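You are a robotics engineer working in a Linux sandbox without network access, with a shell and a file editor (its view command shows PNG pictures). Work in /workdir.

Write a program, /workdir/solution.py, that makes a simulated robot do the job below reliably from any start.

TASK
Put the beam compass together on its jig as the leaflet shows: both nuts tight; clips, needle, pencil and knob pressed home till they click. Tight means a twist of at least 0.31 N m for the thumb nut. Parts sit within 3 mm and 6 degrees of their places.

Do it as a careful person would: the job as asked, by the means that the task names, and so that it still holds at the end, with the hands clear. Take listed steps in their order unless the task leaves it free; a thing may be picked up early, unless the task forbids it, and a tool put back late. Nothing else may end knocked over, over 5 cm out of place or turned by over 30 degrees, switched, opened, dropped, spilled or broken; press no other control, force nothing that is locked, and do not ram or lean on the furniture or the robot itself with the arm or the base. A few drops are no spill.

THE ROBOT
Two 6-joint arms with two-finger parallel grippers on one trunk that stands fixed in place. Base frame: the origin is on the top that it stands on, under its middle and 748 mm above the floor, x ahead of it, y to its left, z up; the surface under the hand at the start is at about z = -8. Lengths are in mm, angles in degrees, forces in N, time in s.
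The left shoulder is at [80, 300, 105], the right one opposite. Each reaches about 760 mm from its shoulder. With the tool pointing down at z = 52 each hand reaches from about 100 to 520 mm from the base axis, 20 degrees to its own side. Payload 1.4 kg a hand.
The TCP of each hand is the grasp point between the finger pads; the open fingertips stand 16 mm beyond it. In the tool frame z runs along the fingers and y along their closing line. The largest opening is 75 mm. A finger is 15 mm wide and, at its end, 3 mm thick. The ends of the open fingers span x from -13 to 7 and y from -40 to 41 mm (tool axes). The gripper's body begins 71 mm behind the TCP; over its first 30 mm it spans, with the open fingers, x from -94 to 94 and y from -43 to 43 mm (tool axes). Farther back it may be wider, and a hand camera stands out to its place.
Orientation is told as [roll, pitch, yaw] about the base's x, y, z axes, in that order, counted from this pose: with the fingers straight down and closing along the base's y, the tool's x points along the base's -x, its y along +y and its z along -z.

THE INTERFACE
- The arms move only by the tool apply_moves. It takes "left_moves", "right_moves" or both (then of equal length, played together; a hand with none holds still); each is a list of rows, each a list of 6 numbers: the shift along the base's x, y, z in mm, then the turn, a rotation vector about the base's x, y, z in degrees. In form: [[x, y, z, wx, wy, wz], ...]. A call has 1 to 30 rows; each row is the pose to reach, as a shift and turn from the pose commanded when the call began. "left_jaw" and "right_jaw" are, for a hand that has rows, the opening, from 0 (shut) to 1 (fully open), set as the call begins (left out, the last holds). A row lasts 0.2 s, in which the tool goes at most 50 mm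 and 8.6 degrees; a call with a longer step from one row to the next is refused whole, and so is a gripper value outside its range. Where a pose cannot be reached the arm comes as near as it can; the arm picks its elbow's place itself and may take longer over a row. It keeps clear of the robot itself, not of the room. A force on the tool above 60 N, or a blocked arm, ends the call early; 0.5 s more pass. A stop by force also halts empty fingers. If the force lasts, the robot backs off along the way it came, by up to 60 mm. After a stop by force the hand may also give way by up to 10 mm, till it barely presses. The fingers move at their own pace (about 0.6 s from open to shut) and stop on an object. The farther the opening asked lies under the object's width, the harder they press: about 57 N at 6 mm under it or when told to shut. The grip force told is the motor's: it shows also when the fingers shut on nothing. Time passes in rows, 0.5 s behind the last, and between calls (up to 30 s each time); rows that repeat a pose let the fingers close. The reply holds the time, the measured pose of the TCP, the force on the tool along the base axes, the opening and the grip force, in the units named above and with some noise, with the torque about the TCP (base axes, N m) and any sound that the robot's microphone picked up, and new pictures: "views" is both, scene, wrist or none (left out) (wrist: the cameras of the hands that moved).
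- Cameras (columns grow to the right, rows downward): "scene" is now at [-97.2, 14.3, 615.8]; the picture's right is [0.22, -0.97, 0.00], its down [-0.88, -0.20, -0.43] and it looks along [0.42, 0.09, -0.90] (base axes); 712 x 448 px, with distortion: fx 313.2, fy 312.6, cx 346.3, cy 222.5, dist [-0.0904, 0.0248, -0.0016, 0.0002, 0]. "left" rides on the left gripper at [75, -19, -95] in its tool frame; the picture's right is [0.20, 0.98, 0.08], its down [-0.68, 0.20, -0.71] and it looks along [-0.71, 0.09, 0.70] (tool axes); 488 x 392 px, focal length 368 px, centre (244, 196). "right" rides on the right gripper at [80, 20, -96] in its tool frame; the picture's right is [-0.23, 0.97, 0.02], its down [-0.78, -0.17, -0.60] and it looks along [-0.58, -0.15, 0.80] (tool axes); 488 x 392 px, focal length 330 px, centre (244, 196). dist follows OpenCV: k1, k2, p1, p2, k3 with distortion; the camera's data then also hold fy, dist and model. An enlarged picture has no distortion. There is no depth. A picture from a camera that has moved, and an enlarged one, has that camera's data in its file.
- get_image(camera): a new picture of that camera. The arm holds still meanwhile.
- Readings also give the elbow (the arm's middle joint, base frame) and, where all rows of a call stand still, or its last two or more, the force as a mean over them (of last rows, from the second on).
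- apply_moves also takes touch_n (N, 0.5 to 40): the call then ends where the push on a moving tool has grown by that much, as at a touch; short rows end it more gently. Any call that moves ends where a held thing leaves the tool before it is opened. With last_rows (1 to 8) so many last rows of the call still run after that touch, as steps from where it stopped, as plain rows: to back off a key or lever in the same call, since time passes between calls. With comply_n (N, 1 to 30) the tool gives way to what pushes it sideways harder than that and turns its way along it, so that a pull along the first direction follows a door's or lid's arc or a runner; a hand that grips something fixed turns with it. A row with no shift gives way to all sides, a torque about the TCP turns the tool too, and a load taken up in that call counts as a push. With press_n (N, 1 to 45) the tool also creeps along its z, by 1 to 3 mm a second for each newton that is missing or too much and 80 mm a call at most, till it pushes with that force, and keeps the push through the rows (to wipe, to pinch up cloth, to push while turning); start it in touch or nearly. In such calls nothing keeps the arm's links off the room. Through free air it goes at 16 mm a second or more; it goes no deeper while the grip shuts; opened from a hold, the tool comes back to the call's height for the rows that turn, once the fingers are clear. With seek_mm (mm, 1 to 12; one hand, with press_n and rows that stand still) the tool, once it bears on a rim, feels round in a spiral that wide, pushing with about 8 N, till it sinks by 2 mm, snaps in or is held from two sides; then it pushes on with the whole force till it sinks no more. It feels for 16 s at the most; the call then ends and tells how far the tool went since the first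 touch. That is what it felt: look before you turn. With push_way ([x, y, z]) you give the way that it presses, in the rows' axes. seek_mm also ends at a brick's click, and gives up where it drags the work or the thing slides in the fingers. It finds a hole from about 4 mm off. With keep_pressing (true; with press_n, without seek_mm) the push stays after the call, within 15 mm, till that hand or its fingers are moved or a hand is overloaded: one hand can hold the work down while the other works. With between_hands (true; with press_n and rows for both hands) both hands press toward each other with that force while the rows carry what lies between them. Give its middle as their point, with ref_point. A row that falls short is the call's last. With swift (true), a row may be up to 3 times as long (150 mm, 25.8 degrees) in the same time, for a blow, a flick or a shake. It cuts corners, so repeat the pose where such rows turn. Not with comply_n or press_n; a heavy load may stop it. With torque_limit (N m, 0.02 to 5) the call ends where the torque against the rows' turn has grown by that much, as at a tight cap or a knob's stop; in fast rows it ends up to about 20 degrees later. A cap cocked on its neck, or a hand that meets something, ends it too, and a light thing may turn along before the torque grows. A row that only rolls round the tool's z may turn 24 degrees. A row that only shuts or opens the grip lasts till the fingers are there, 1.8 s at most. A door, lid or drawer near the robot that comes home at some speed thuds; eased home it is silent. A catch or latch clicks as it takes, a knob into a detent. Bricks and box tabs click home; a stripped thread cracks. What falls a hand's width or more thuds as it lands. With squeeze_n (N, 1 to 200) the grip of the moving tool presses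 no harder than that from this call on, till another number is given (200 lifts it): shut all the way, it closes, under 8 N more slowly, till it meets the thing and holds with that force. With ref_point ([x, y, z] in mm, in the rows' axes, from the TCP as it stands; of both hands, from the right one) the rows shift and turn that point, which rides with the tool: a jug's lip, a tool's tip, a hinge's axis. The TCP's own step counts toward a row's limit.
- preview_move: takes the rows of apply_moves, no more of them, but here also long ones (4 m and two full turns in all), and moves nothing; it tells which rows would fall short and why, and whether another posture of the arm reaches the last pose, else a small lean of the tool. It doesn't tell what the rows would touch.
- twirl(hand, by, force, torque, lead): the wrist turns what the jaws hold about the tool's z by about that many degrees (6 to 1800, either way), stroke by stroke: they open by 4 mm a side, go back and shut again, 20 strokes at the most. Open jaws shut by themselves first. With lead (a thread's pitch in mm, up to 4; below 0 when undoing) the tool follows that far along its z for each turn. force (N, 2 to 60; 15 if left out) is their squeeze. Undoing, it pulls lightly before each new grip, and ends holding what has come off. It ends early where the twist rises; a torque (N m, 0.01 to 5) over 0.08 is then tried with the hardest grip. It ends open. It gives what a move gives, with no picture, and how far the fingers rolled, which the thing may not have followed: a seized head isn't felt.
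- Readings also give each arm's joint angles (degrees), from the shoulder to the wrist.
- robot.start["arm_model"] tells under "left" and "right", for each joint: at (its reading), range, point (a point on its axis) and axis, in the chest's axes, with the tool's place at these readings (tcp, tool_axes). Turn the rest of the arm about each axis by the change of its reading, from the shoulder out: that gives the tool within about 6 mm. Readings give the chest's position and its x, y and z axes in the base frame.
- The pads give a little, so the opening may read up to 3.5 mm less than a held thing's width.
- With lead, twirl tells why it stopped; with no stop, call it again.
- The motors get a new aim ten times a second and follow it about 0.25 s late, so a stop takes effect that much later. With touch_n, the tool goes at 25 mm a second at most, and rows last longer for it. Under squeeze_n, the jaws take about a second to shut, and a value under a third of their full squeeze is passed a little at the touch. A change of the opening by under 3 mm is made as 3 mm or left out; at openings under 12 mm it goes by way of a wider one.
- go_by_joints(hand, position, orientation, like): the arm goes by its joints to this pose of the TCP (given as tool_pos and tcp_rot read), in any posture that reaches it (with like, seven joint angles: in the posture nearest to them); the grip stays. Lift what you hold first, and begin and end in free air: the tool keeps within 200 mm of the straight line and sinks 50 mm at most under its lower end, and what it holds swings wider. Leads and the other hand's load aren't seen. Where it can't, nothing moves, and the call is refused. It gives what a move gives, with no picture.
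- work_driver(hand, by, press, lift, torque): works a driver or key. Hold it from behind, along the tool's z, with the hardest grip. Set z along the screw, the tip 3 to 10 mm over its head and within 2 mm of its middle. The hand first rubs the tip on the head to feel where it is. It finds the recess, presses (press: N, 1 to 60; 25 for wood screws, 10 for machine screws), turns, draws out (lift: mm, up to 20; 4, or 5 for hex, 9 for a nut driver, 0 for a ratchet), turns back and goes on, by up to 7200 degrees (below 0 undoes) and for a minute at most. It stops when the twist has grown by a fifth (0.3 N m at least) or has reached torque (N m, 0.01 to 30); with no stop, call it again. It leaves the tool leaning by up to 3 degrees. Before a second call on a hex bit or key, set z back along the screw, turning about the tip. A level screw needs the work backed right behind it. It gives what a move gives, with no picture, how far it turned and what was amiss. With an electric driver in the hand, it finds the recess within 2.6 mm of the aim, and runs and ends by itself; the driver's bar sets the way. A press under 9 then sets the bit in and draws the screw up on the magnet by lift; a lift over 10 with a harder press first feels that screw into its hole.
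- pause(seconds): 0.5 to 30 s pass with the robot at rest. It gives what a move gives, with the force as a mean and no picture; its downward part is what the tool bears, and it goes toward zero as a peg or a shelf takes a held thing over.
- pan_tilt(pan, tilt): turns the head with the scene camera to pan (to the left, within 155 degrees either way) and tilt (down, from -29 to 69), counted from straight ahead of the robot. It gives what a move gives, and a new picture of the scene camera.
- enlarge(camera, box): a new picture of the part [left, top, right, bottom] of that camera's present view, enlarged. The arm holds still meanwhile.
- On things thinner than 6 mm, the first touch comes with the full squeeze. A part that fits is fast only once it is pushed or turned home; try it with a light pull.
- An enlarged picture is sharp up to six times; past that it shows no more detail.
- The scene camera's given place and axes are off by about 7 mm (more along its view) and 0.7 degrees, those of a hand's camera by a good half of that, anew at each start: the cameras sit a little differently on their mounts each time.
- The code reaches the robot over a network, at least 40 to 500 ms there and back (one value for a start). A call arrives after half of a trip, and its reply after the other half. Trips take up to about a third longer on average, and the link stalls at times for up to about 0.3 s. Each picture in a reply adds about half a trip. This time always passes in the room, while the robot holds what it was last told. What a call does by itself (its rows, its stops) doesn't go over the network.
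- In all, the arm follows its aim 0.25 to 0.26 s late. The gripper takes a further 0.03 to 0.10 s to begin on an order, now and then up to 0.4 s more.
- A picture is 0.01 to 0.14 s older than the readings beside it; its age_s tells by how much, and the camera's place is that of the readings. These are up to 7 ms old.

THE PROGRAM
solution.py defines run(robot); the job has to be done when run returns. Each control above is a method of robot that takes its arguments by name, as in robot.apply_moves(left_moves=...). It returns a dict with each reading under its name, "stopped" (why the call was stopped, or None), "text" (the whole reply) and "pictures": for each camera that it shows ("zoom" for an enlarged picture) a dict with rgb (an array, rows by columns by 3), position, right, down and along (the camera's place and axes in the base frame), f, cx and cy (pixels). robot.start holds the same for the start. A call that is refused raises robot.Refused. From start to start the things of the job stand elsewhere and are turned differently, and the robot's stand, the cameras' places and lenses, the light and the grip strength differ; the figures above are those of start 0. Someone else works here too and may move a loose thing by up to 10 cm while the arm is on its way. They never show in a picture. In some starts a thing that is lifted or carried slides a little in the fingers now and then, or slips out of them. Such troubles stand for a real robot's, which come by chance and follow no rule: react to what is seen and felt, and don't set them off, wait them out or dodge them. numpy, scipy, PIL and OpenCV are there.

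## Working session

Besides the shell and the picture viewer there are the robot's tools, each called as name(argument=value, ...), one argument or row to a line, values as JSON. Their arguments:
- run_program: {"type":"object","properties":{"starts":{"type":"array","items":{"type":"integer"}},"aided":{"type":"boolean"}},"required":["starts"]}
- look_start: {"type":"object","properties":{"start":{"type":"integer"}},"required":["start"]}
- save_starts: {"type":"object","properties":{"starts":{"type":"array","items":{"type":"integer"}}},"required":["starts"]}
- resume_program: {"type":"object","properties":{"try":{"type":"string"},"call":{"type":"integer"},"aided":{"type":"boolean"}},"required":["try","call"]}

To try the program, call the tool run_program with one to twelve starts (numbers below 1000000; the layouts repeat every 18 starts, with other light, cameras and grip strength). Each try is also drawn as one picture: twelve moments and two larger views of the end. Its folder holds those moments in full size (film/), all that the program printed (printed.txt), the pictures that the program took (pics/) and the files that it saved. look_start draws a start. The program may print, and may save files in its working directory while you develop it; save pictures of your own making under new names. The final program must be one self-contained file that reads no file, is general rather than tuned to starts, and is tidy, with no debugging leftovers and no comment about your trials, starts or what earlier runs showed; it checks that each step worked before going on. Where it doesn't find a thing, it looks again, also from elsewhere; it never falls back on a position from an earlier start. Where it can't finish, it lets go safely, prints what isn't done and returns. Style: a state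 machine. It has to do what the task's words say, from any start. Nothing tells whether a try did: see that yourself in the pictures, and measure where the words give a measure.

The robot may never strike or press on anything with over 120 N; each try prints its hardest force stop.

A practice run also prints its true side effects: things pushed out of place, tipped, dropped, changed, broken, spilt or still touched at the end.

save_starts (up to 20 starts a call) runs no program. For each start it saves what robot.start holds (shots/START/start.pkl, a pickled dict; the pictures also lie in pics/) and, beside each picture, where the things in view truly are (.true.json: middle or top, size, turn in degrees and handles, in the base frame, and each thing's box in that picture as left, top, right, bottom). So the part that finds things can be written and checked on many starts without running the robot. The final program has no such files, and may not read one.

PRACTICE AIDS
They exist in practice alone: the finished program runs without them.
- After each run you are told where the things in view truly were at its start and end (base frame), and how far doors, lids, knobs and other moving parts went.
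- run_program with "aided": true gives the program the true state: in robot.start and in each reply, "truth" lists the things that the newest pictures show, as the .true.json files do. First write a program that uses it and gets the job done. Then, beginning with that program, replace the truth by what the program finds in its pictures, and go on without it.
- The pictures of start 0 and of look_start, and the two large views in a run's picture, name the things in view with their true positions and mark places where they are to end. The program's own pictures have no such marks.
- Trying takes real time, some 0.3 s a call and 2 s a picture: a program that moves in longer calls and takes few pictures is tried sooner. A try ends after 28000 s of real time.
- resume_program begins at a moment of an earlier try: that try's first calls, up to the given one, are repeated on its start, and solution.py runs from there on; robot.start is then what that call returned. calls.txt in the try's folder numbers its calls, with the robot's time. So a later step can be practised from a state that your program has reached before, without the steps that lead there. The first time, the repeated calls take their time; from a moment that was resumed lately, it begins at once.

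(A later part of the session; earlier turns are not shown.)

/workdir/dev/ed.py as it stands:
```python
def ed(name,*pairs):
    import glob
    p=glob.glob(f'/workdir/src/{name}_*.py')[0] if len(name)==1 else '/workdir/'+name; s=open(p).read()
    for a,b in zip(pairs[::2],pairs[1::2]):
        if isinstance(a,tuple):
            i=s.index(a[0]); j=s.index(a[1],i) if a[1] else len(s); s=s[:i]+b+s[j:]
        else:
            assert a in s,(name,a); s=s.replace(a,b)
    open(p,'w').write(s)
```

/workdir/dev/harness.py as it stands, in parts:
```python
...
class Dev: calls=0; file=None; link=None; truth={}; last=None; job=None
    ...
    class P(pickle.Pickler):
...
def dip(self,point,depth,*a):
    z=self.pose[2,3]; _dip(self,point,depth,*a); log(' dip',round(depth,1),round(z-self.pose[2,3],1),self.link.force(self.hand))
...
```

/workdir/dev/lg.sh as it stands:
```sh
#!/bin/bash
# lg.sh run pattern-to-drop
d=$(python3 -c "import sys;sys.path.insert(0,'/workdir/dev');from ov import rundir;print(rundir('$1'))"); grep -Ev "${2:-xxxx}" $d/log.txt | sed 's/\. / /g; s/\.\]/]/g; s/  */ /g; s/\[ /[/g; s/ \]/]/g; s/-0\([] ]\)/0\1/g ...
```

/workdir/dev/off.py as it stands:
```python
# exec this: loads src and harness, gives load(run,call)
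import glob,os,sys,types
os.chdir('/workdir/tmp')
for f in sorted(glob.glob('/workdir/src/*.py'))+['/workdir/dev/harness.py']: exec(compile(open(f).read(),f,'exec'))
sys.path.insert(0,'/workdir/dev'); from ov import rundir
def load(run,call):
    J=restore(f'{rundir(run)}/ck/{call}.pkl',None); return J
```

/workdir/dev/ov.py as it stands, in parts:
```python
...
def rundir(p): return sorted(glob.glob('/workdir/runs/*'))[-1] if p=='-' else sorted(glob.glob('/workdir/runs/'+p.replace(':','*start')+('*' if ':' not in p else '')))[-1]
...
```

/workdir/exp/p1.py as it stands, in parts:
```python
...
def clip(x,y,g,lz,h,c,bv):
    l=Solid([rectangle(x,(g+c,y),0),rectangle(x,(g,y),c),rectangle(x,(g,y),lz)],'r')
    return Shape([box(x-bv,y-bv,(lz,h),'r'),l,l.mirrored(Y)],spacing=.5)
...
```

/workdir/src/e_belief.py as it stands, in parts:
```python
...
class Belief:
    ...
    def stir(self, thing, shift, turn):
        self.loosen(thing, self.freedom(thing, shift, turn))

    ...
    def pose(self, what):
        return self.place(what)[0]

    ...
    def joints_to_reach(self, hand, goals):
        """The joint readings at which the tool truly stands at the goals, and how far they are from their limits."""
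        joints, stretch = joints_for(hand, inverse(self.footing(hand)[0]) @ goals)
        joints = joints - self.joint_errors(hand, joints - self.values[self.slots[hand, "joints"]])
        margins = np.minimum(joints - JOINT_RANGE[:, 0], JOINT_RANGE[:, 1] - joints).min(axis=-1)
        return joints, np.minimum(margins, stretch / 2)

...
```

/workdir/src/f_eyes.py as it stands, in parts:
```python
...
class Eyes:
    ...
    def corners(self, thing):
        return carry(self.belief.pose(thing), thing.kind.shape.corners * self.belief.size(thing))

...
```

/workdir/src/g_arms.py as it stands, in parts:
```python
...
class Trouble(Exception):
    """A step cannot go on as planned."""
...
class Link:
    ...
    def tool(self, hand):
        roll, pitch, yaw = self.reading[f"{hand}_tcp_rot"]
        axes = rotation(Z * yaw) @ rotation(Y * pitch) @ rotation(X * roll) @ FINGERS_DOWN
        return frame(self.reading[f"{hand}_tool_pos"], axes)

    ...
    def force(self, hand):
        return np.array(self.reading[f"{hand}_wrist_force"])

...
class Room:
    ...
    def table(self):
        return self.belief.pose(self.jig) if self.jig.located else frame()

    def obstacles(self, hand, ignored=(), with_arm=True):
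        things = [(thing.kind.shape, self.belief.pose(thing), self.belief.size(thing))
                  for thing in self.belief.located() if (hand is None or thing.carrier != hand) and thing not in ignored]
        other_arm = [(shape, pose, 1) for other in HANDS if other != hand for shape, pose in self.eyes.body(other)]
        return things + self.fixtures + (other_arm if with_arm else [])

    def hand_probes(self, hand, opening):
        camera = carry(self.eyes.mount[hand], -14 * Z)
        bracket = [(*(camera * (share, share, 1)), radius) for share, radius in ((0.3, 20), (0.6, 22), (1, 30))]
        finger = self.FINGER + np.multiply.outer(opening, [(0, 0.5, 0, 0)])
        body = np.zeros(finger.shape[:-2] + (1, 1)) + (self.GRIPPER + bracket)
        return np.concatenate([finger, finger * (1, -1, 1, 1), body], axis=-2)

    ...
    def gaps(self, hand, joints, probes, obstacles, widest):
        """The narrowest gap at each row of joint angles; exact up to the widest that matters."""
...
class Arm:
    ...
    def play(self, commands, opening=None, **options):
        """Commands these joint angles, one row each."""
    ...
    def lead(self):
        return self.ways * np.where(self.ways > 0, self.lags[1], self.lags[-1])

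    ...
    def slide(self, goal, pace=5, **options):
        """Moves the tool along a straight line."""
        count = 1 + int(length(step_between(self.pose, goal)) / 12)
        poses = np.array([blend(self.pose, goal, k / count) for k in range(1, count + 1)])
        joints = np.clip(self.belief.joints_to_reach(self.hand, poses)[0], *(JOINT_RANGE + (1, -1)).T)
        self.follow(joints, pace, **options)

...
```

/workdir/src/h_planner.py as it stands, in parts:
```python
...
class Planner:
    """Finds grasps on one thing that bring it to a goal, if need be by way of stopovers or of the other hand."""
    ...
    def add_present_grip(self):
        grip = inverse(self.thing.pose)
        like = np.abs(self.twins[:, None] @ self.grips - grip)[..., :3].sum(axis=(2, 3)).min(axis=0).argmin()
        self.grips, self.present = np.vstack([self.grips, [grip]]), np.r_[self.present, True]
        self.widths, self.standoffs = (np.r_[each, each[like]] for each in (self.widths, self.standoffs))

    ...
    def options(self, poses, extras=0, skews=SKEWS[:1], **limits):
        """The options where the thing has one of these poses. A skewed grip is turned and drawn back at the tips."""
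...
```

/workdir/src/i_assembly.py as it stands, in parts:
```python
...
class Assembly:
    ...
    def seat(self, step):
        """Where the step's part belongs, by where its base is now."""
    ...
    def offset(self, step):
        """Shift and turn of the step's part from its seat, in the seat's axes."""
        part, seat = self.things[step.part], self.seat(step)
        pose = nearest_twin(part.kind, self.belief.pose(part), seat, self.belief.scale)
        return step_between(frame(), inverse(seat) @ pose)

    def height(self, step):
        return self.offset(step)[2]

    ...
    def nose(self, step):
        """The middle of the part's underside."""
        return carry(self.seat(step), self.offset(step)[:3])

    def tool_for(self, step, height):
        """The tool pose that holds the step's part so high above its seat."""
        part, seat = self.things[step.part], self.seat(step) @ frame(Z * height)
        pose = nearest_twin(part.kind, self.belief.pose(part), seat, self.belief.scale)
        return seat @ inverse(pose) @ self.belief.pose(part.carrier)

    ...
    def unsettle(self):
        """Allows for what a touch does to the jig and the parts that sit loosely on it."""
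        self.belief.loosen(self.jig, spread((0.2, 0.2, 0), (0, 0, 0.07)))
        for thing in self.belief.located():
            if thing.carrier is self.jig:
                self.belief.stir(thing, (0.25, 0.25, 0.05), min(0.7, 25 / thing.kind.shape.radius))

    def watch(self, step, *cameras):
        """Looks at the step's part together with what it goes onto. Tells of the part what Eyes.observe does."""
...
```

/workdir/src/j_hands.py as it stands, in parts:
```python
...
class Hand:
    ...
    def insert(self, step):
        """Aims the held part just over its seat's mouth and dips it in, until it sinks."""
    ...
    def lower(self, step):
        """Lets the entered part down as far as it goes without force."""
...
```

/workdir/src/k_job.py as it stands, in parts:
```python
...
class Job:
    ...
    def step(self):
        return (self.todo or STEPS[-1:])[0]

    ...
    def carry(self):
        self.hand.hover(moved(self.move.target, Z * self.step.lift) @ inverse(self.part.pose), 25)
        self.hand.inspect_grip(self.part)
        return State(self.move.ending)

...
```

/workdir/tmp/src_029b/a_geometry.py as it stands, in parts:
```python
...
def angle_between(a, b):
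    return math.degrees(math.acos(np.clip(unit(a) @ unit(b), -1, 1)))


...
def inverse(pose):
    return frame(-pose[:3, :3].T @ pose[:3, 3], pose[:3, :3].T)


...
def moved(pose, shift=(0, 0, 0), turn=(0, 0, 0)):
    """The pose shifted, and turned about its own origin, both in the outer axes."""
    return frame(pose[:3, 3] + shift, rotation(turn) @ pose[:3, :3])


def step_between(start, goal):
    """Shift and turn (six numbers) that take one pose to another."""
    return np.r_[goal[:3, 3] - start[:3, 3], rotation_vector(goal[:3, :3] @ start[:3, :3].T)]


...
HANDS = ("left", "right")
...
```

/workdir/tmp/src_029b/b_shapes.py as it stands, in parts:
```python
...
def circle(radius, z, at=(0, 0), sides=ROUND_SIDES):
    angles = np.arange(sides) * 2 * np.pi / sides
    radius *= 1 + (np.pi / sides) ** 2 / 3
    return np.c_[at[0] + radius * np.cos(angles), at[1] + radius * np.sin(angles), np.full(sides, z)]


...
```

```bash
cd /workdir && cat > dev/rg.sh <<'E'
#!/bin/bash
# rg.sh run from to [drop] [width]
/workdir/dev/lg.sh $1 "${4:-nudge|CHECKP}" ${5:-120} | awk -v a=$2 -v b=$3 '$1>=a && $1<=b' | cut -d' ' -f1,3-
E
chmod +x dev/rg.sh; python3 - <<'E'
import cv2,numpy as np
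L=[(0,891),(4,902),(6,277),(6,348),(6,420),(8,624),(10,230),(10,383)]
ims=[]
for s,c in L:
    im=cv2.resize(cv2.imread(f'/workdir/runs/030_start{s}/ov/{c:04d}.jpg'),(400,321)); cv2.putText(im,f'{s}:{c}',(3,15),0,.5,(0,255,255)); ims.append(im)
cv2.imwrite('/workdir/tmp/a.png',np.vstack([np.hstack(ims[:4]),np.hstack(ims[4:])]))
E
cat > tmp/t1.py <<'E'
exec(open('/workdir/dev/off.py').read())
for s,c in [(0,891),(0,911),(3,1195),(4,902),(4,924),(6,277),(6,348),(6,420),(8,624),(10,230),(10,257),(10,383)]:
    J=load(f'030:{s}',c); h=J.hand; print(s,c,J.step.part,h.name,J.assembly.offset(J.step).round(1),'F',J.link.force(h.name),'told-is',step_between(J.link.tool(h.name),h.arm.told).round(0),'lag',h.arm.lead().round(1))
E
python3 tmp/t1.py | sed 's/  */ /g; s/\. / /g'
```

```text
0 891 clip 1 left [-0.3 0.1 7.3 -0.6 -0.7 0.6] F [0.1 1.4 3.9] told-is [-2 -2 -7 1 -0 -1.] lag [-0.4 1.1 0.7 -0.9 0.9 -0.6]
0 911 clip 1 left [ 0.4 -0 8 -1.1 -0.9 0.6] F [0.5 1 3.9] told-is [-1 1 -7 1 -1 -1.] lag [ 0.3 0.9 0.7 -0.8 1.1 -0.6]
3 1195 clip 2 right [ 0.2 -0.1 5.9 -0.1 0.8 -0.1] F [-1.8 -2 2 ] told-is [-2 1 -6 -1 0 0.] lag [ 0.7 0.7 0.7 -0.4 -1.1 0.8]
4 902 needle right [-0.2 0.7 8.8 0.5 0.4 0 ] F [0.3 0.5 0.8] told-is [-0 1 -6 -1 0 -0.] lag [ 0.5 0.3 0.6 -1 -1 -0.5]
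4 924 needle right [-0.6 0.4 11.4 0.2 0.4 -0 ] F [ 0.1 -0.3 2 ] told-is [ -1 2 -10 -0 1 0.] lag [ 0.5 1 0.4 -1 0.5 -0.5]
6 277 beam right [-1.6 0.3 4.3 0.1 0.6 -0.1] F [ 0 -0.4 0.9] told-is [-2 0 -7 -1 1 0.] lag [ 0.5 1.4 0.3 -0.7 0.9 0.8]
6 348 pad 1 left [-0 0.6 3.9 0.6 -0.2 0.2] F [-0.3 0.7 1 ] told-is [-0 -1 -4 0 0 -0.] lag [-0.7 0.6 0.7 -0.7 0.5 0.7]
6 420 pad 2 left [-0.3 0.7 15.8 1.5 -1.1 0.2] F [-1.6 1.6 6 ] told-is [ -1 -1 -18 2 1 -1.] lag [-0.4 1 0.7 -0.8 -0.8 -1 ]
8 624 clip 1 left [ 0.2 0 6.9 -0.1 -1.1 0.4] F [-2.4 0.9 0.8] told-is [ 1 -0 -4 1 0 -1.] lag [-0.1 0.5 -1.2 0.7 0.9 -0.5]
10 230 beam right [-0 -0 3.7 0.3 0.2 0 ] F [-0.1 1.5 0.7] told-is [ 1 -1 -6 -1 0 -0.] lag [-0.4 0.8 0.4 -0.7 -0.8 -0.9]
10 257 beam right [-0.9 0.6 5.9 0.4 0.5 0.1] F [-3.2 -3.8 -0.2] told-is [ 1 -2 -7 -1 0 0.] lag [-0.4 0.6 0.2 -0.6 -0.8 0.9]
10 383 pad 1 left [ 0.1 0.8 13.4 1.2 -1.2 0.2] F [-1.9 1.2 9 ] told-is [ -1 -0 -14 1 1 -0.] lag [-0.3 0.6 0.9 -0.7 0.7 0.7]
```

View /workdir/tmp/a.png

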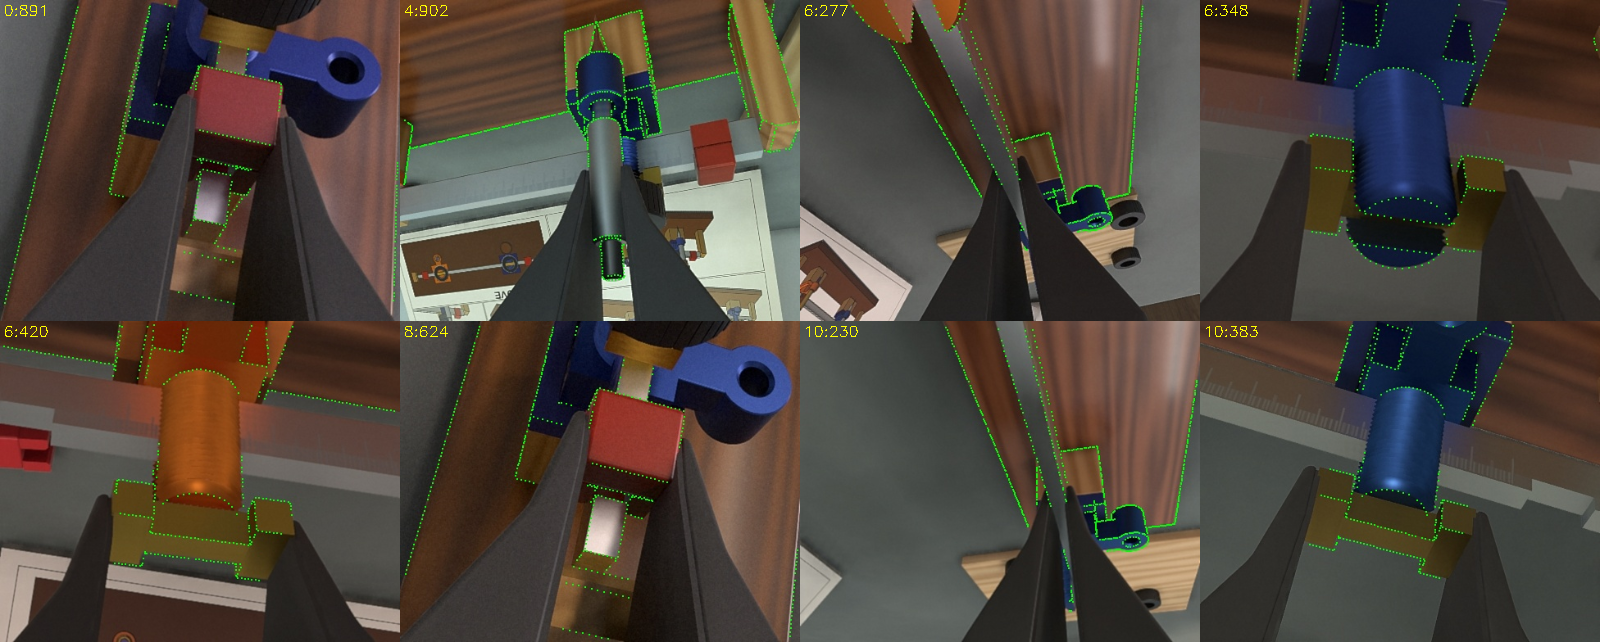

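```bash
cd /workdir && cat > tmp/e1.py <<'E'
import sys; sys.path.insert(0,'/workdir/dev')
from ed import ed
ed('j',"np.clip(step.entry, 3, 5)","np.clip(step.entry, 3, 7)","min(0.4 * step.entry, 1.5)","min(0.35 * step.entry, 4.5)",
'''            for _ in range(2):
                arm.dip(assembly.nose(step), assembly.height(step) - top + entry + 1)
''','''            for beyond in (1, 3):
                arm.dip(assembly.nose(step), assembly.height(step) - top + entry + beyond)
''',
('    def lower(','    def ring'),'''    def lower(self, step):
        """Lets the entered part down as far as it goes without force. Where it sticks, the hand leans on it and stirs."""
        for beyond in (-1, 3, 6, 8, 10):
            goal = self.assembly.tool_for(step, step.rest - beyond)
            self.arm.slide(goal, 4, free=False)
            if beyond > 3:
                self.arm.circle(goal, 0.6 * beyond)
            self.belief.stir(self.assembly.things[step.part], 0.5, 0.5)
            self.assembly.unsettle()
            self.assembly.watch(step, self.name)
            if self.assembly.height(step) < step.rest + (1.8 if step.base == "beam" and beyond < 8 else 3.5):
                return
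        raise Trouble(f"the {step.part} sticks on its way down")

''')
ed('g','    def raised(','''    def circle(self, goal, radius):
        """Leads the command once round a pose, which pulls a caught tool gently to all sides."""
        poses = np.array([*(moved(goal, shift) for shift in circle(radius, 0, sides=10)), goal])
        self.play(self.belief.joints_to_reach(self.hand, poses)[0])

    def raised(''')
E
python3 tmp/e1.py; D='nudge|CHECKP|exam|see (scene|left|right) (jig|head board|beam board)'; dev/lg.sh 030:1 | grep -n TROUBLE | head -2; dev/rg.sh 030:1 345 385 "$D" 100 | head -30; cat > exp/why.py <<'E'
exec(open('/workdir/dev/off.py').read())
def why(J):
    B=J.belief; t=J.part; s=J.step; P=Planner(J.room,t,s.lift,J.attempt.shunned)
    if t.carrier in HANDS: P.add_present_grip()
    O=P.options(P.pose@P.twins); G=P.options(J.assembly.seat(s)@P.twins); print(t.name,t.carrier,carry(inverse(J.room.table()),J.eyes.corners(t))[:,2].min().round(1),B.pose(t)[:3,3].round(),'up',B.pose(t)[2,:3].round(2))
    for side,h in enumerate(HANDS):
      for nm,Q in(('at',O),('goal',G)):
        o=[]
        for i in np.argsort(Q.costs[side].ravel())[:5*len(P.twins):len(P.twins)]:
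            v,g=np.unravel_index(i,Q.costs[side].shape)
            if Q.costs[side,v,g]<np.inf:
                q=B.joints_to_reach(h,Q.tools[v,g])[0]; pr=J.room.hand_probes(h,P.widths[g]+8); gs=[J.room.gaps(h,q,pr,[ob],5)[0] for ob in P.obstacles]; k=np.argmin(gs); nmz=[x.name for x in J.things.values() if x.kind.shape is P.obstacles[k][0]]
                o.append(f"{Q.costs[side,v,g]:.0f}/{angle_between(Q.tools[v,g][:3,2],-Z):.0f}d/{gs[k]:.0f}{(nmz or ['fix'])[0][:8]}")
        print('  ',h,nm,*o)
for a in sys.argv[1:]:
    r,c=a.split('@'); c=int(c) if c else max(int(f[:-4]) for f in os.listdir(rundir(r)+'/ck')); print(a,end=' '); why(load(r,c))
E
python3 exp/why.py 030:1@ 030:9@ 030:10@
```

```text
245:248 374s TROUBLE take the left hand does not get into place
423:361 524s TROUBLE approach no hand can bring the pad 2 to its place
345 see left needle head True [0.78 e0.78 c1.00 sh0.37 su1] d 0.1mm 0.1deg
345 see left pad 1 True [0.76 e0.76 c0.99 sh0.72 su0] d 0.1mm 0.0deg
345 miss [0.04 -0.67 -0.46 1.01 0.34 -0.16] F [0.9 0.4 1.4]
347 see left needle head True [0.79 e0.79 c1.00 sh0.37 su1] d 0.1mm 0.1deg
347 see left pad 1 True [0.76 e0.76 c0.99 sh0.72 su0] d 0.1mm 0.0deg
347 miss [0.06 -0.77 -0.58 1.02 0.31 -0.17] F [-0.6 -0.1 -0.2]
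349 see left needle head True [0.79 e0.79 c1.00 sh0.37 su1] d 0.1mm 0.1deg
349 see left pad 1 True [0.76 e0.76 c0.99 sh0.72 su0] d 0.0mm 0.0deg
349 miss [0.2 -0.64 -0.63 1.07 0.27 0.02] F [-1 -0.3 0.7]
351 see left needle head True [0.79 e0.79 c0.99 sh0.37 su0] d 0.1mm 0.0deg
351 see left pad 1 True [0.76 e0.76 c0.99 sh0.72 su0] d 0.0mm 0.0deg
351 miss [0.07 -0.04 -0.7 1.23 0.29 0.02] F [0.2 0.8 0.7]
351 aim 5 0.6
352 dip 9.5 9.9 [-0.8 -0.3 -0.5]
353 see left needle head True [0.80 e0.81 c1.00 sh0.31 su2] d 0.2mm 0.6deg
353 see left pad 1 True [0.80 e0.81 c0.98 sh0.52 su1] d 0.1mm 0.4deg
353 INSERT pad 1 [0 0.2 11.4 -2 -0.5 -0.3]
355 see left needle head True [0.79 e0.80 c0.99 sh0.41 su3] d 0.3mm 0.1deg
355 see left pad 1 True [0.84 e0.85 c0.97 sh0.32 su0] d 0.1mm 0.0deg
357 PLACE pad 1 [0 0.7 2.2 0 -0.1 -0.1]
358 see left needle head True [0.79 e0.80 c0.97 sh0.43 su0] d 0.1mm 0.2deg
358 see left pad 1 True [0.75 e0.80 c0.96 sh0.59 su11] d 1.7mm 4.8deg
359 see scene needle head True [0.70 e0.75 c0.89 sh0.56 su4] d 0.1mm 0.3deg
359 see scene pad 1 True [0.63 e0.71 c0.80 sh0.35 su6] [0.78 e0.83 c0.88 sh0.33 su1] d 0.7mm 5.
359 VERIFY pad 1 [0.9 -0.8 1.2 0.8 0.7 0.5]
361 see scene pad 2 True [0.48 e0.59 c0.96 sh1.00 su36] [0.62 e0.63 c0.96 sh1.00 su0] d 0.9mm 1
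361 TROUBLE approach no hand can bring the pad 2 to its place
368 see scene pad 2 True [0.63 e0.64 c0.97 sh1.00 su1] [0.59 e0.60 c0.96 sh1.00 su0] d 1.0mm 0.
368 TROUBLE approach no hand can bring the pad 2 to its place
372 see scene pad 2 True [0.65 e0.65 c0.97 sh1.00 su0] [0.61 e0.62 c0.97 sh1.00 su0] d 1.0mm 0.
030:1@ pad 2 None 29.2 [218. -74.  39.] up [-0.88  0.47  0.04]
   left at
   left goal 0/7d/0beam 0/15d/1beam 1/0d/-0beam 1/22d/1beam 2/30d/1beam
   right at
   right goal 11/60d/-1beam
030:9@ nut 2 None 25.9 [ 525. -684.   33.] up [0.02 0.96 0.27]
   left at
   left goal 0/7d/4pad 1 1/0d/3pad 1 1/0d/10pencil h 1/23d/4pad 1 1/7d/8pencil h
   right at 3/32d/26jig 5/28d/29jig 7/57d/22jig
   right goal 8/45d/9pencil h 12/60d/9pencil h 16/75d/10beam boa 20/90d/-16jig 23/90d/-16jig
030:10@ pad 1 None -2.1 [257. 288.  -2.] up [ 0.04  0.99 -0.09]
   left at 0/3d/-3head boa 0/6d/-3head boa 0/10d/-3head boa 0/13d/-3head boa 0/17d/-3head boa
   left goal 3/30d/1beam 4/22d/1beam 4/30d/1beam 4/37d/1beam 5/22d/1beam
   right at
   right goal 3/30d/1beam 5/37d/1beam 5/30d/1beam 6/37d/1beam 8/45d/0beam
```

```bash
cd /workdir; ls; wc -l src/*.py; cat dev/mk.sh dev/full.py dev/res.py dev/lg.sh dev/rg.sh
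```

```text
__pycache__
dev
exp
pics
runs
shots
solution.py
src
start0
tmp
tools
   144 src/a_geometry.py
   129 src/b_shapes.py
   196 src/c_parts.py
   246 src/d_vision.py
   227 src/e_belief.py
   308 src/f_eyes.py
   328 src/g_arms.py
   250 src/h_planner.py
   115 src/i_assembly.py
   288 src/j_hands.py
   318 src/k_job.py
  2549 total
#!/bin/bash
# usage: dev/mk.sh script.py [RESUME path]
cd /workdir; (cat src/*.py dev/harness.py; echo "RESUME='$2'"; cat $1) > solution.py; python3 -m py_compile solution.py
for d in runs/*; do n=${d#runs/}; [[ ${n:0:3} > 011 ]] && rm -rf $d/pics; done; true
def main(robot):
    global QUIET
    Job(robot).run(); QUIET=False
def main(robot):
    global QUIET
    J=restore(RESUME,robot); J.todo=STEPS[12-len(J.todo):]; J.run(); QUIET=False
#!/bin/bash
# lg.sh run pattern-to-drop
d=$(python3 -c "import sys;sys.path.insert(0,'/workdir/dev');from ov import rundir;print(rundir('$1'))"); grep -Ev "${2:-xxxx}" $d/log.txt | sed 's/\. / /g; s/\.\]/]/g; s/  */ /g; s/\[ /[/g; s/ \]/]/g; s/-0\([] ]\)/0\1/g' | cut -c1-${3:-170}
#!/bin/bash
# rg.sh run from to [drop] [width]
/workdir/dev/lg.sh $1 "${4:-nudge|CHECKP}" ${5:-120} | awk -v a=$2 -v b=$3 '$1>=a && $1<=b' | cut -d' ' -f1,3-
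```

```bash
cd /workdir; cat src/k_job.py
```

```text
# --------------------------------------------------------------------------- the state machine

MOST_SETBACKS = 10
PRESSING_ROOM = Shape([box(45, 100, (80, 300), "paper")], spacing=100)
KIT = {"jig": JIG, "leaflet": LEAFLET, "beam board": BEAM_BOARD, "needle head": NEEDLE_HEAD, "pencil head": PENCIL_HEAD,
       "pad 1": PAD, "pad 2": PAD, "nut 1": NUT, "nut 2": NUT, "pencil": PENCIL, "needle": NEEDLE,
       "clip 1": CLIP, "clip 2": CLIP, "knob": KNOB, "beam": BEAM, "head board": HEAD_BOARD}
BOARD_SEATS = {BEAM: [(48, 0, 17.3)], **dict.fromkeys((NEEDLE, PENCIL), [(-47.3, -117.1, 12), (3.2, -117.1, 12)])}


class State(Enum):
    """Each state's value names the method of Job that does its work and returns the next state."""
    CLEAR_VIEW = "clear_view"
    CHOOSE_STEP = "choose_step"
    SURVEY = "survey"
    CALIBRATE = "calibrate"
    LOCATE = "locate"
    APPROACH = "approach"
    PLAN = "plan"
    TAKE = "take"
    CARRY = "carry"
    SET_DOWN = "set_down"
    HAND_OVER = "hand_over"
    PUT_BACK = "put_back"
    INSERT = "insert"
    PLACE = "place"
    SCREW = "screw"
    BRACE = "brace"
    PRESS = "press"
    VERIFY = "verify"
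    RECOVER = "recover"
    INSPECT = "inspect"
    REPORT = "report"
    DONE = None


@dataclass
class Attempt:
    """What has happened so far in the present step."""
    setbacks: list = field(default_factory=list)
    refuted: list = field(default_factory=list)
    shunned: list = field(default_factory=list)
    stops: int = 0
    origin: np.ndarray = None
    second_chance: bool = False


class Job:
    def __init__(self, robot):
        self.link = Link(robot)
        self.things = {name: Thing(name, kind) for name, kind in KIT.items()}
        self.jig = self.things["jig"]
        self.belief = Belief(list(self.things.values()))
        self.eyes = Eyes(self.link, self.belief)
        self.finder = Finder(self.eyes, self.jig)
        self.room = Room(self.belief, self.eyes, self.jig)
        self.assembly = Assembly(self.things, self.belief, self.eyes)
        self.hands = {name: Hand(Arm(name, self.link, self.belief, self.room), self.eyes, self.assembly)
                      for name in HANDS}
        self.state, self.todo, self.uncalibrated = State.CLEAR_VIEW, list(STEPS), list(HANDS)
        self.move, self.attempt = None, Attempt()

    @property
    def step(self):
        return (self.todo or STEPS[-1:])[0]

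    @property
    def part(self):
        return self.things[self.step.part]

    @property
    def hand(self):
        return self.hands[self.move.hand]

    def other(self, hand):
        return self.hands[HANDS[hand.name == "left"]]

    def run(self):
        while self.state is not State.DONE:
            try:
                self.state = getattr(self, self.state.value)()
            except Trouble as trouble:
                print(f"{self.state.name}: {trouble}")
                self.attempt.setbacks.append(trouble)
                self.state = State.RECOVER if len(self.attempt.setbacks) <= MOST_SETBACKS + 3 else State.REPORT

    def park_hands(self):
        for hand in self.hands.values():
            hand.park()

    def reachable(self, name, tool):
        other = self.other(self.hands[name])
        if not other.arm.held():
            other.park()
        return self.hands[name].arm.reaches(tool)

    def seek(self, thing, camera="scene", cells=None, likely=()):
        """Searches for a thing: on its seats on the beam board, then outward from where it was last known."""
        board = self.things["beam board"]
        seats = BOARD_SEATS.get(thing.kind, []) if board.located else []
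        likely = [*likely, *(self.belief.pose(board) @ frame(np.array(seat) * self.belief.scale, Z * 90) for seat in seats)]
        return self.finder.find(camera, thing, cells or cells_near(thing.hint), likely, self.attempt.refuted)

    def seek_by_hand(self, thing, likely=()):
        """Searches with the hands' cameras, which see behind what stands in the scene camera's way."""
        for cell in [thing.hint * (1, 1, 0), *cells_near(thing.hint)[:6]]:
            for hand in sorted(self.hands.values(), key=lambda each: length(ARM_FOOT[each.name] - cell)):
                self.other(hand).park()
                self.finder.tiles.clear()
                if hand.view(cell, 330) and self.seek(thing, hand.name, [cell], likely):
                    return True
        return False

    def choose_move(self, leeway, giver=None):
        planner = Planner(self.room, self.part, self.step.lift, self.attempt.shunned)
        move = planner.first_move(self.assembly.seat(self.step), self.step.fastening == "screw", leeway,
                                  self.attempt.stops, self.reachable, giver)
        if move is None:
            raise Trouble(f"no hand can bring the {self.step.part} to its place")
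        self.move = move

    def clear_view(self):
        for hand in self.hands.values():
            hand.arm.relax()
            hand.arm.follow([hand.arm.raised(hand.arm.joints, 150), PARKED[hand.name]], 30)
        return State.CHOOSE_STEP

    def choose_step(self):
        if len(self.attempt.setbacks) > MOST_SETBACKS:
            self.park_hands()
            return State.REPORT
        if not self.jig.located:
            return State.SURVEY
        if self.uncalibrated:
            return State.CALIBRATE
        return State.LOCATE if self.todo else State.INSPECT

    def survey(self):
        """Finds the jig and everything around it."""
        self.park_hands()
        self.finder.tiles.clear()
        self.eyes.turn_head(self.jig.hint)
        self.eyes.balance("scene")
        if not (self.seek(self.jig) or self.seek_by_hand(self.jig)):
            raise Trouble("the jig was not found")
        leaflet = self.things["leaflet"]
        behind = self.belief.pose(self.jig) @ LEAFLET.resting(LEAFLET.rests[0][0], 0, 275 * Y, 1)
        self.belief.put(leaflet, behind, spread((40, 40, 3), (0.5, 0.5, 5)))
        self.eyes.look("scene", [leaflet], border=40)
        for thing in self.things.values():
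            if not thing.located:
                side = -1 if thing.kind in (NEEDLE_HEAD, PENCIL_HEAD, PAD, NUT, HEAD_BOARD) else 1
                thing.hint = carry(self.belief.pose(self.jig), 250 * side * X)
                (self.finder.trace_board if thing.kind is HEAD_BOARD else self.seek)(thing)
        return State.CHOOSE_STEP

    def calibrate(self):
        self.park_hands()
        self.hands[self.uncalibrated[0]].calibrate()
        self.uncalibrated.pop(0)
        return State.CHOOSE_STEP

    def locate(self):
        """Makes sure of the jig's place and the part's."""
        for thing in (self.jig, self.part):
            if thing.located and self.eyes.look("scene", [thing], border=30) == [False]:
                self.belief.lose(thing)
        if not self.jig.located:
            return State.SURVEY
        if not self.part.located:
            self.park_hands()
            self.finder.tiles.clear()
            likely = [self.assembly.seat(self.step) @ frame(Z * self.step.rest)] if self.attempt.origin is not None else []
            if not (self.seek(self.part, likely=likely) or self.seek_by_hand(self.part, likely)):
                self.attempt.refuted.clear()
                raise Trouble(f"the {self.part.name} was not found")
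        return State.APPROACH

    def approach(self):
        """Takes a close look at the part, which a former try may have left on its seat."""
        self.choose_move(leeway=15)
        spot = self.eyes.corners(self.part).mean(axis=0)
        self.hand.approach(self.part, self.move)
        if not self.finder.confirm(self.hand.name, self.part):
            self.attempt.refuted.append(spot)
            raise Trouble(f"the {self.part.name} is not where it was")
        if self.assembly.entered(self.step) and self.step.fastening == "press":
            return State.VERIFY
        return State.VERIFY if self.assembly.seated(self.step) and self.step.fastening == "place" else State.PLAN

    def plan(self):
        self.choose_move(leeway=2 + len(self.attempt.setbacks))
        return State.CARRY if self.part.carrier in HANDS else State.TAKE

    def take(self):
        self.hand.grip(self.part, self.move)
        if self.assembly.entered(self.step) and self.step.fastening == "screw":
            return State.SCREW
        self.attempt.origin, self.attempt.second_chance = self.belief.pose(self.part), True
        self.hand.lift(self.part, self.step.lift)
        return State.PLAN

    def carry(self):
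        self.hand.hover(moved(self.move.target, Z * self.step.lift) @ inverse(self.part.pose), 25)
        self.hand.inspect_grip(self.part)
        return State(self.move.ending)

    def set_down(self):
        self.hand.set_down(self.part, self.move)
        self.attempt.stops += 1
        if self.attempt.stops > 3:
            raise Trouble(f"the {self.step.part} was set down too often")
        return State.CHOOSE_STEP

    def hand_over(self):
        giver = self.hand
        self.attempt.stops += 1
        self.choose_move(leeway=0.1, giver=giver.name)
        self.hand.grip(self.part, self.move)
        if not self.hand.holds():
            raise Trouble(f"the {self.hand.name} hand missed the {self.step.part}")
        giver.let_go(self.part, 50, self.hand.name)
        self.hand.lift(self.part, 10)
        return State.PLAN

    def put_back(self):
        self.move.target = self.move.place = self.attempt.origin
        self.hand.hover(moved(self.move.target, Z * self.step.lift) @ inverse(self.part.pose), 25)
        return State.SET_DOWN

    def insert(self):
        self.link.clicked = False
        self.hand.insert(self.step)
        return State.SCREW if self.step.fastening == "screw" else State.PLACE

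    def place(self):
        self.hand.lower(self.step)
        self.hand.let_go(self.part, self.move.standoff, self.jig)
        return State.VERIFY

    def screw(self):
        self.hand.screw(self.step)
        return State.VERIFY

    def brace(self):
        """The far hand takes hold of the beam."""
        presser, beam = self.hands[self.step.presser], self.things["beam"]
        presser.park()
        kept_free = PRESSING_ROOM, self.assembly.seat(self.step) @ frame(Z * self.part.kind.grips[0][0][2]), 1
        self.move = Planner(self.room, beam).pushing_grip(self.other(presser).name, [kept_free])
        self.hand.grip(beam, self.move)
        return State.PRESS

    def press(self):
        helper = self.hand
        neighbours = [(shape, pose, 1) for shape, pose in self.eyes.body(helper.name)]
        self.move = Planner(self.room, self.part, 0, self.attempt.shunned).pushing_grip(self.step.presser, neighbours)
        self.hand.grip(self.part, self.move)
        self.hand.press(self.step, helper)
        self.hand.let_go(self.part, self.move.standoff, self.jig)
        helper.let_go(self.things["beam"], 25, self.jig)
        if not self.link.clicked:
            raise Trouble(f"the {self.step.part} did not click")
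        return State.VERIFY

    def verify(self):
        """A pressed part is home once it has clicked; any other has to be seen on its seat."""
        step = self.step
        pressed = step.fastening == "press" and self.link.clicked
        unpressed = step.fastening == "press" and not pressed
        self.assembly.unsettle()
        self.assembly.expect(step, step.rest * unpressed)
        if self.assembly.watch(step, self.hand.name, "scene") is False and not pressed:
            raise Missing(self.part)
        if unpressed:
            return State.BRACE
        if not (pressed or self.assembly.seated(step)):
            raise Trouble(f"the {step.part} does not sit well")
        self.todo.pop(0)
        self.attempt, self.link.clicked = Attempt(), False
        return State.CHOOSE_STEP

    def recover(self):
        """Frees the hands from the work, and goes on from what is still in them."""
        trouble = self.attempt.setbacks[-1]
        if self.move and len(self.attempt.setbacks) > 1:
            self.attempt.shunned.append((self.hand.name, self.hand.arm.joints))
        for hand in sorted(self.hands.values(), key=lambda each: bool(self.move) and each is not self.hand):
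            hand.withdraw(self.step.lift)
        if self.part.located and self.part.carrier in HANDS:
            self.move.hand = self.part.carrier
            second_chance, self.attempt.second_chance = self.attempt.second_chance, False
            return State.PLAN if second_chance and len(self.attempt.setbacks) <= MOST_SETBACKS else State.PUT_BACK
        if isinstance(trouble, Missing) and trouble.thing is self.part:
            self.belief.lose(self.part)
        return State.CHOOSE_STEP

    def inspect(self):
        """Looks the finished compass over, with each hand's camera in turn."""
        for hand in self.hands.values():
            self.other(hand).park()
            if hand.view(self.assembly.seat(STEPS[2])[:3, 3], 300):
                self.assembly.unsettle()
                for step in STEPS:
                    self.assembly.watch(step, hand.name)
        self.park_hands()
        self.todo = [step for step in STEPS if not self.assembly.seated(step)]
        return State.REPORT

    def report(self):
        print("Not done: " + ", ".join(step.part for step in self.todo) if self.todo else "The compass is assembled.")
        return State.DONE


def run(robot):
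    Job(robot).run()
```

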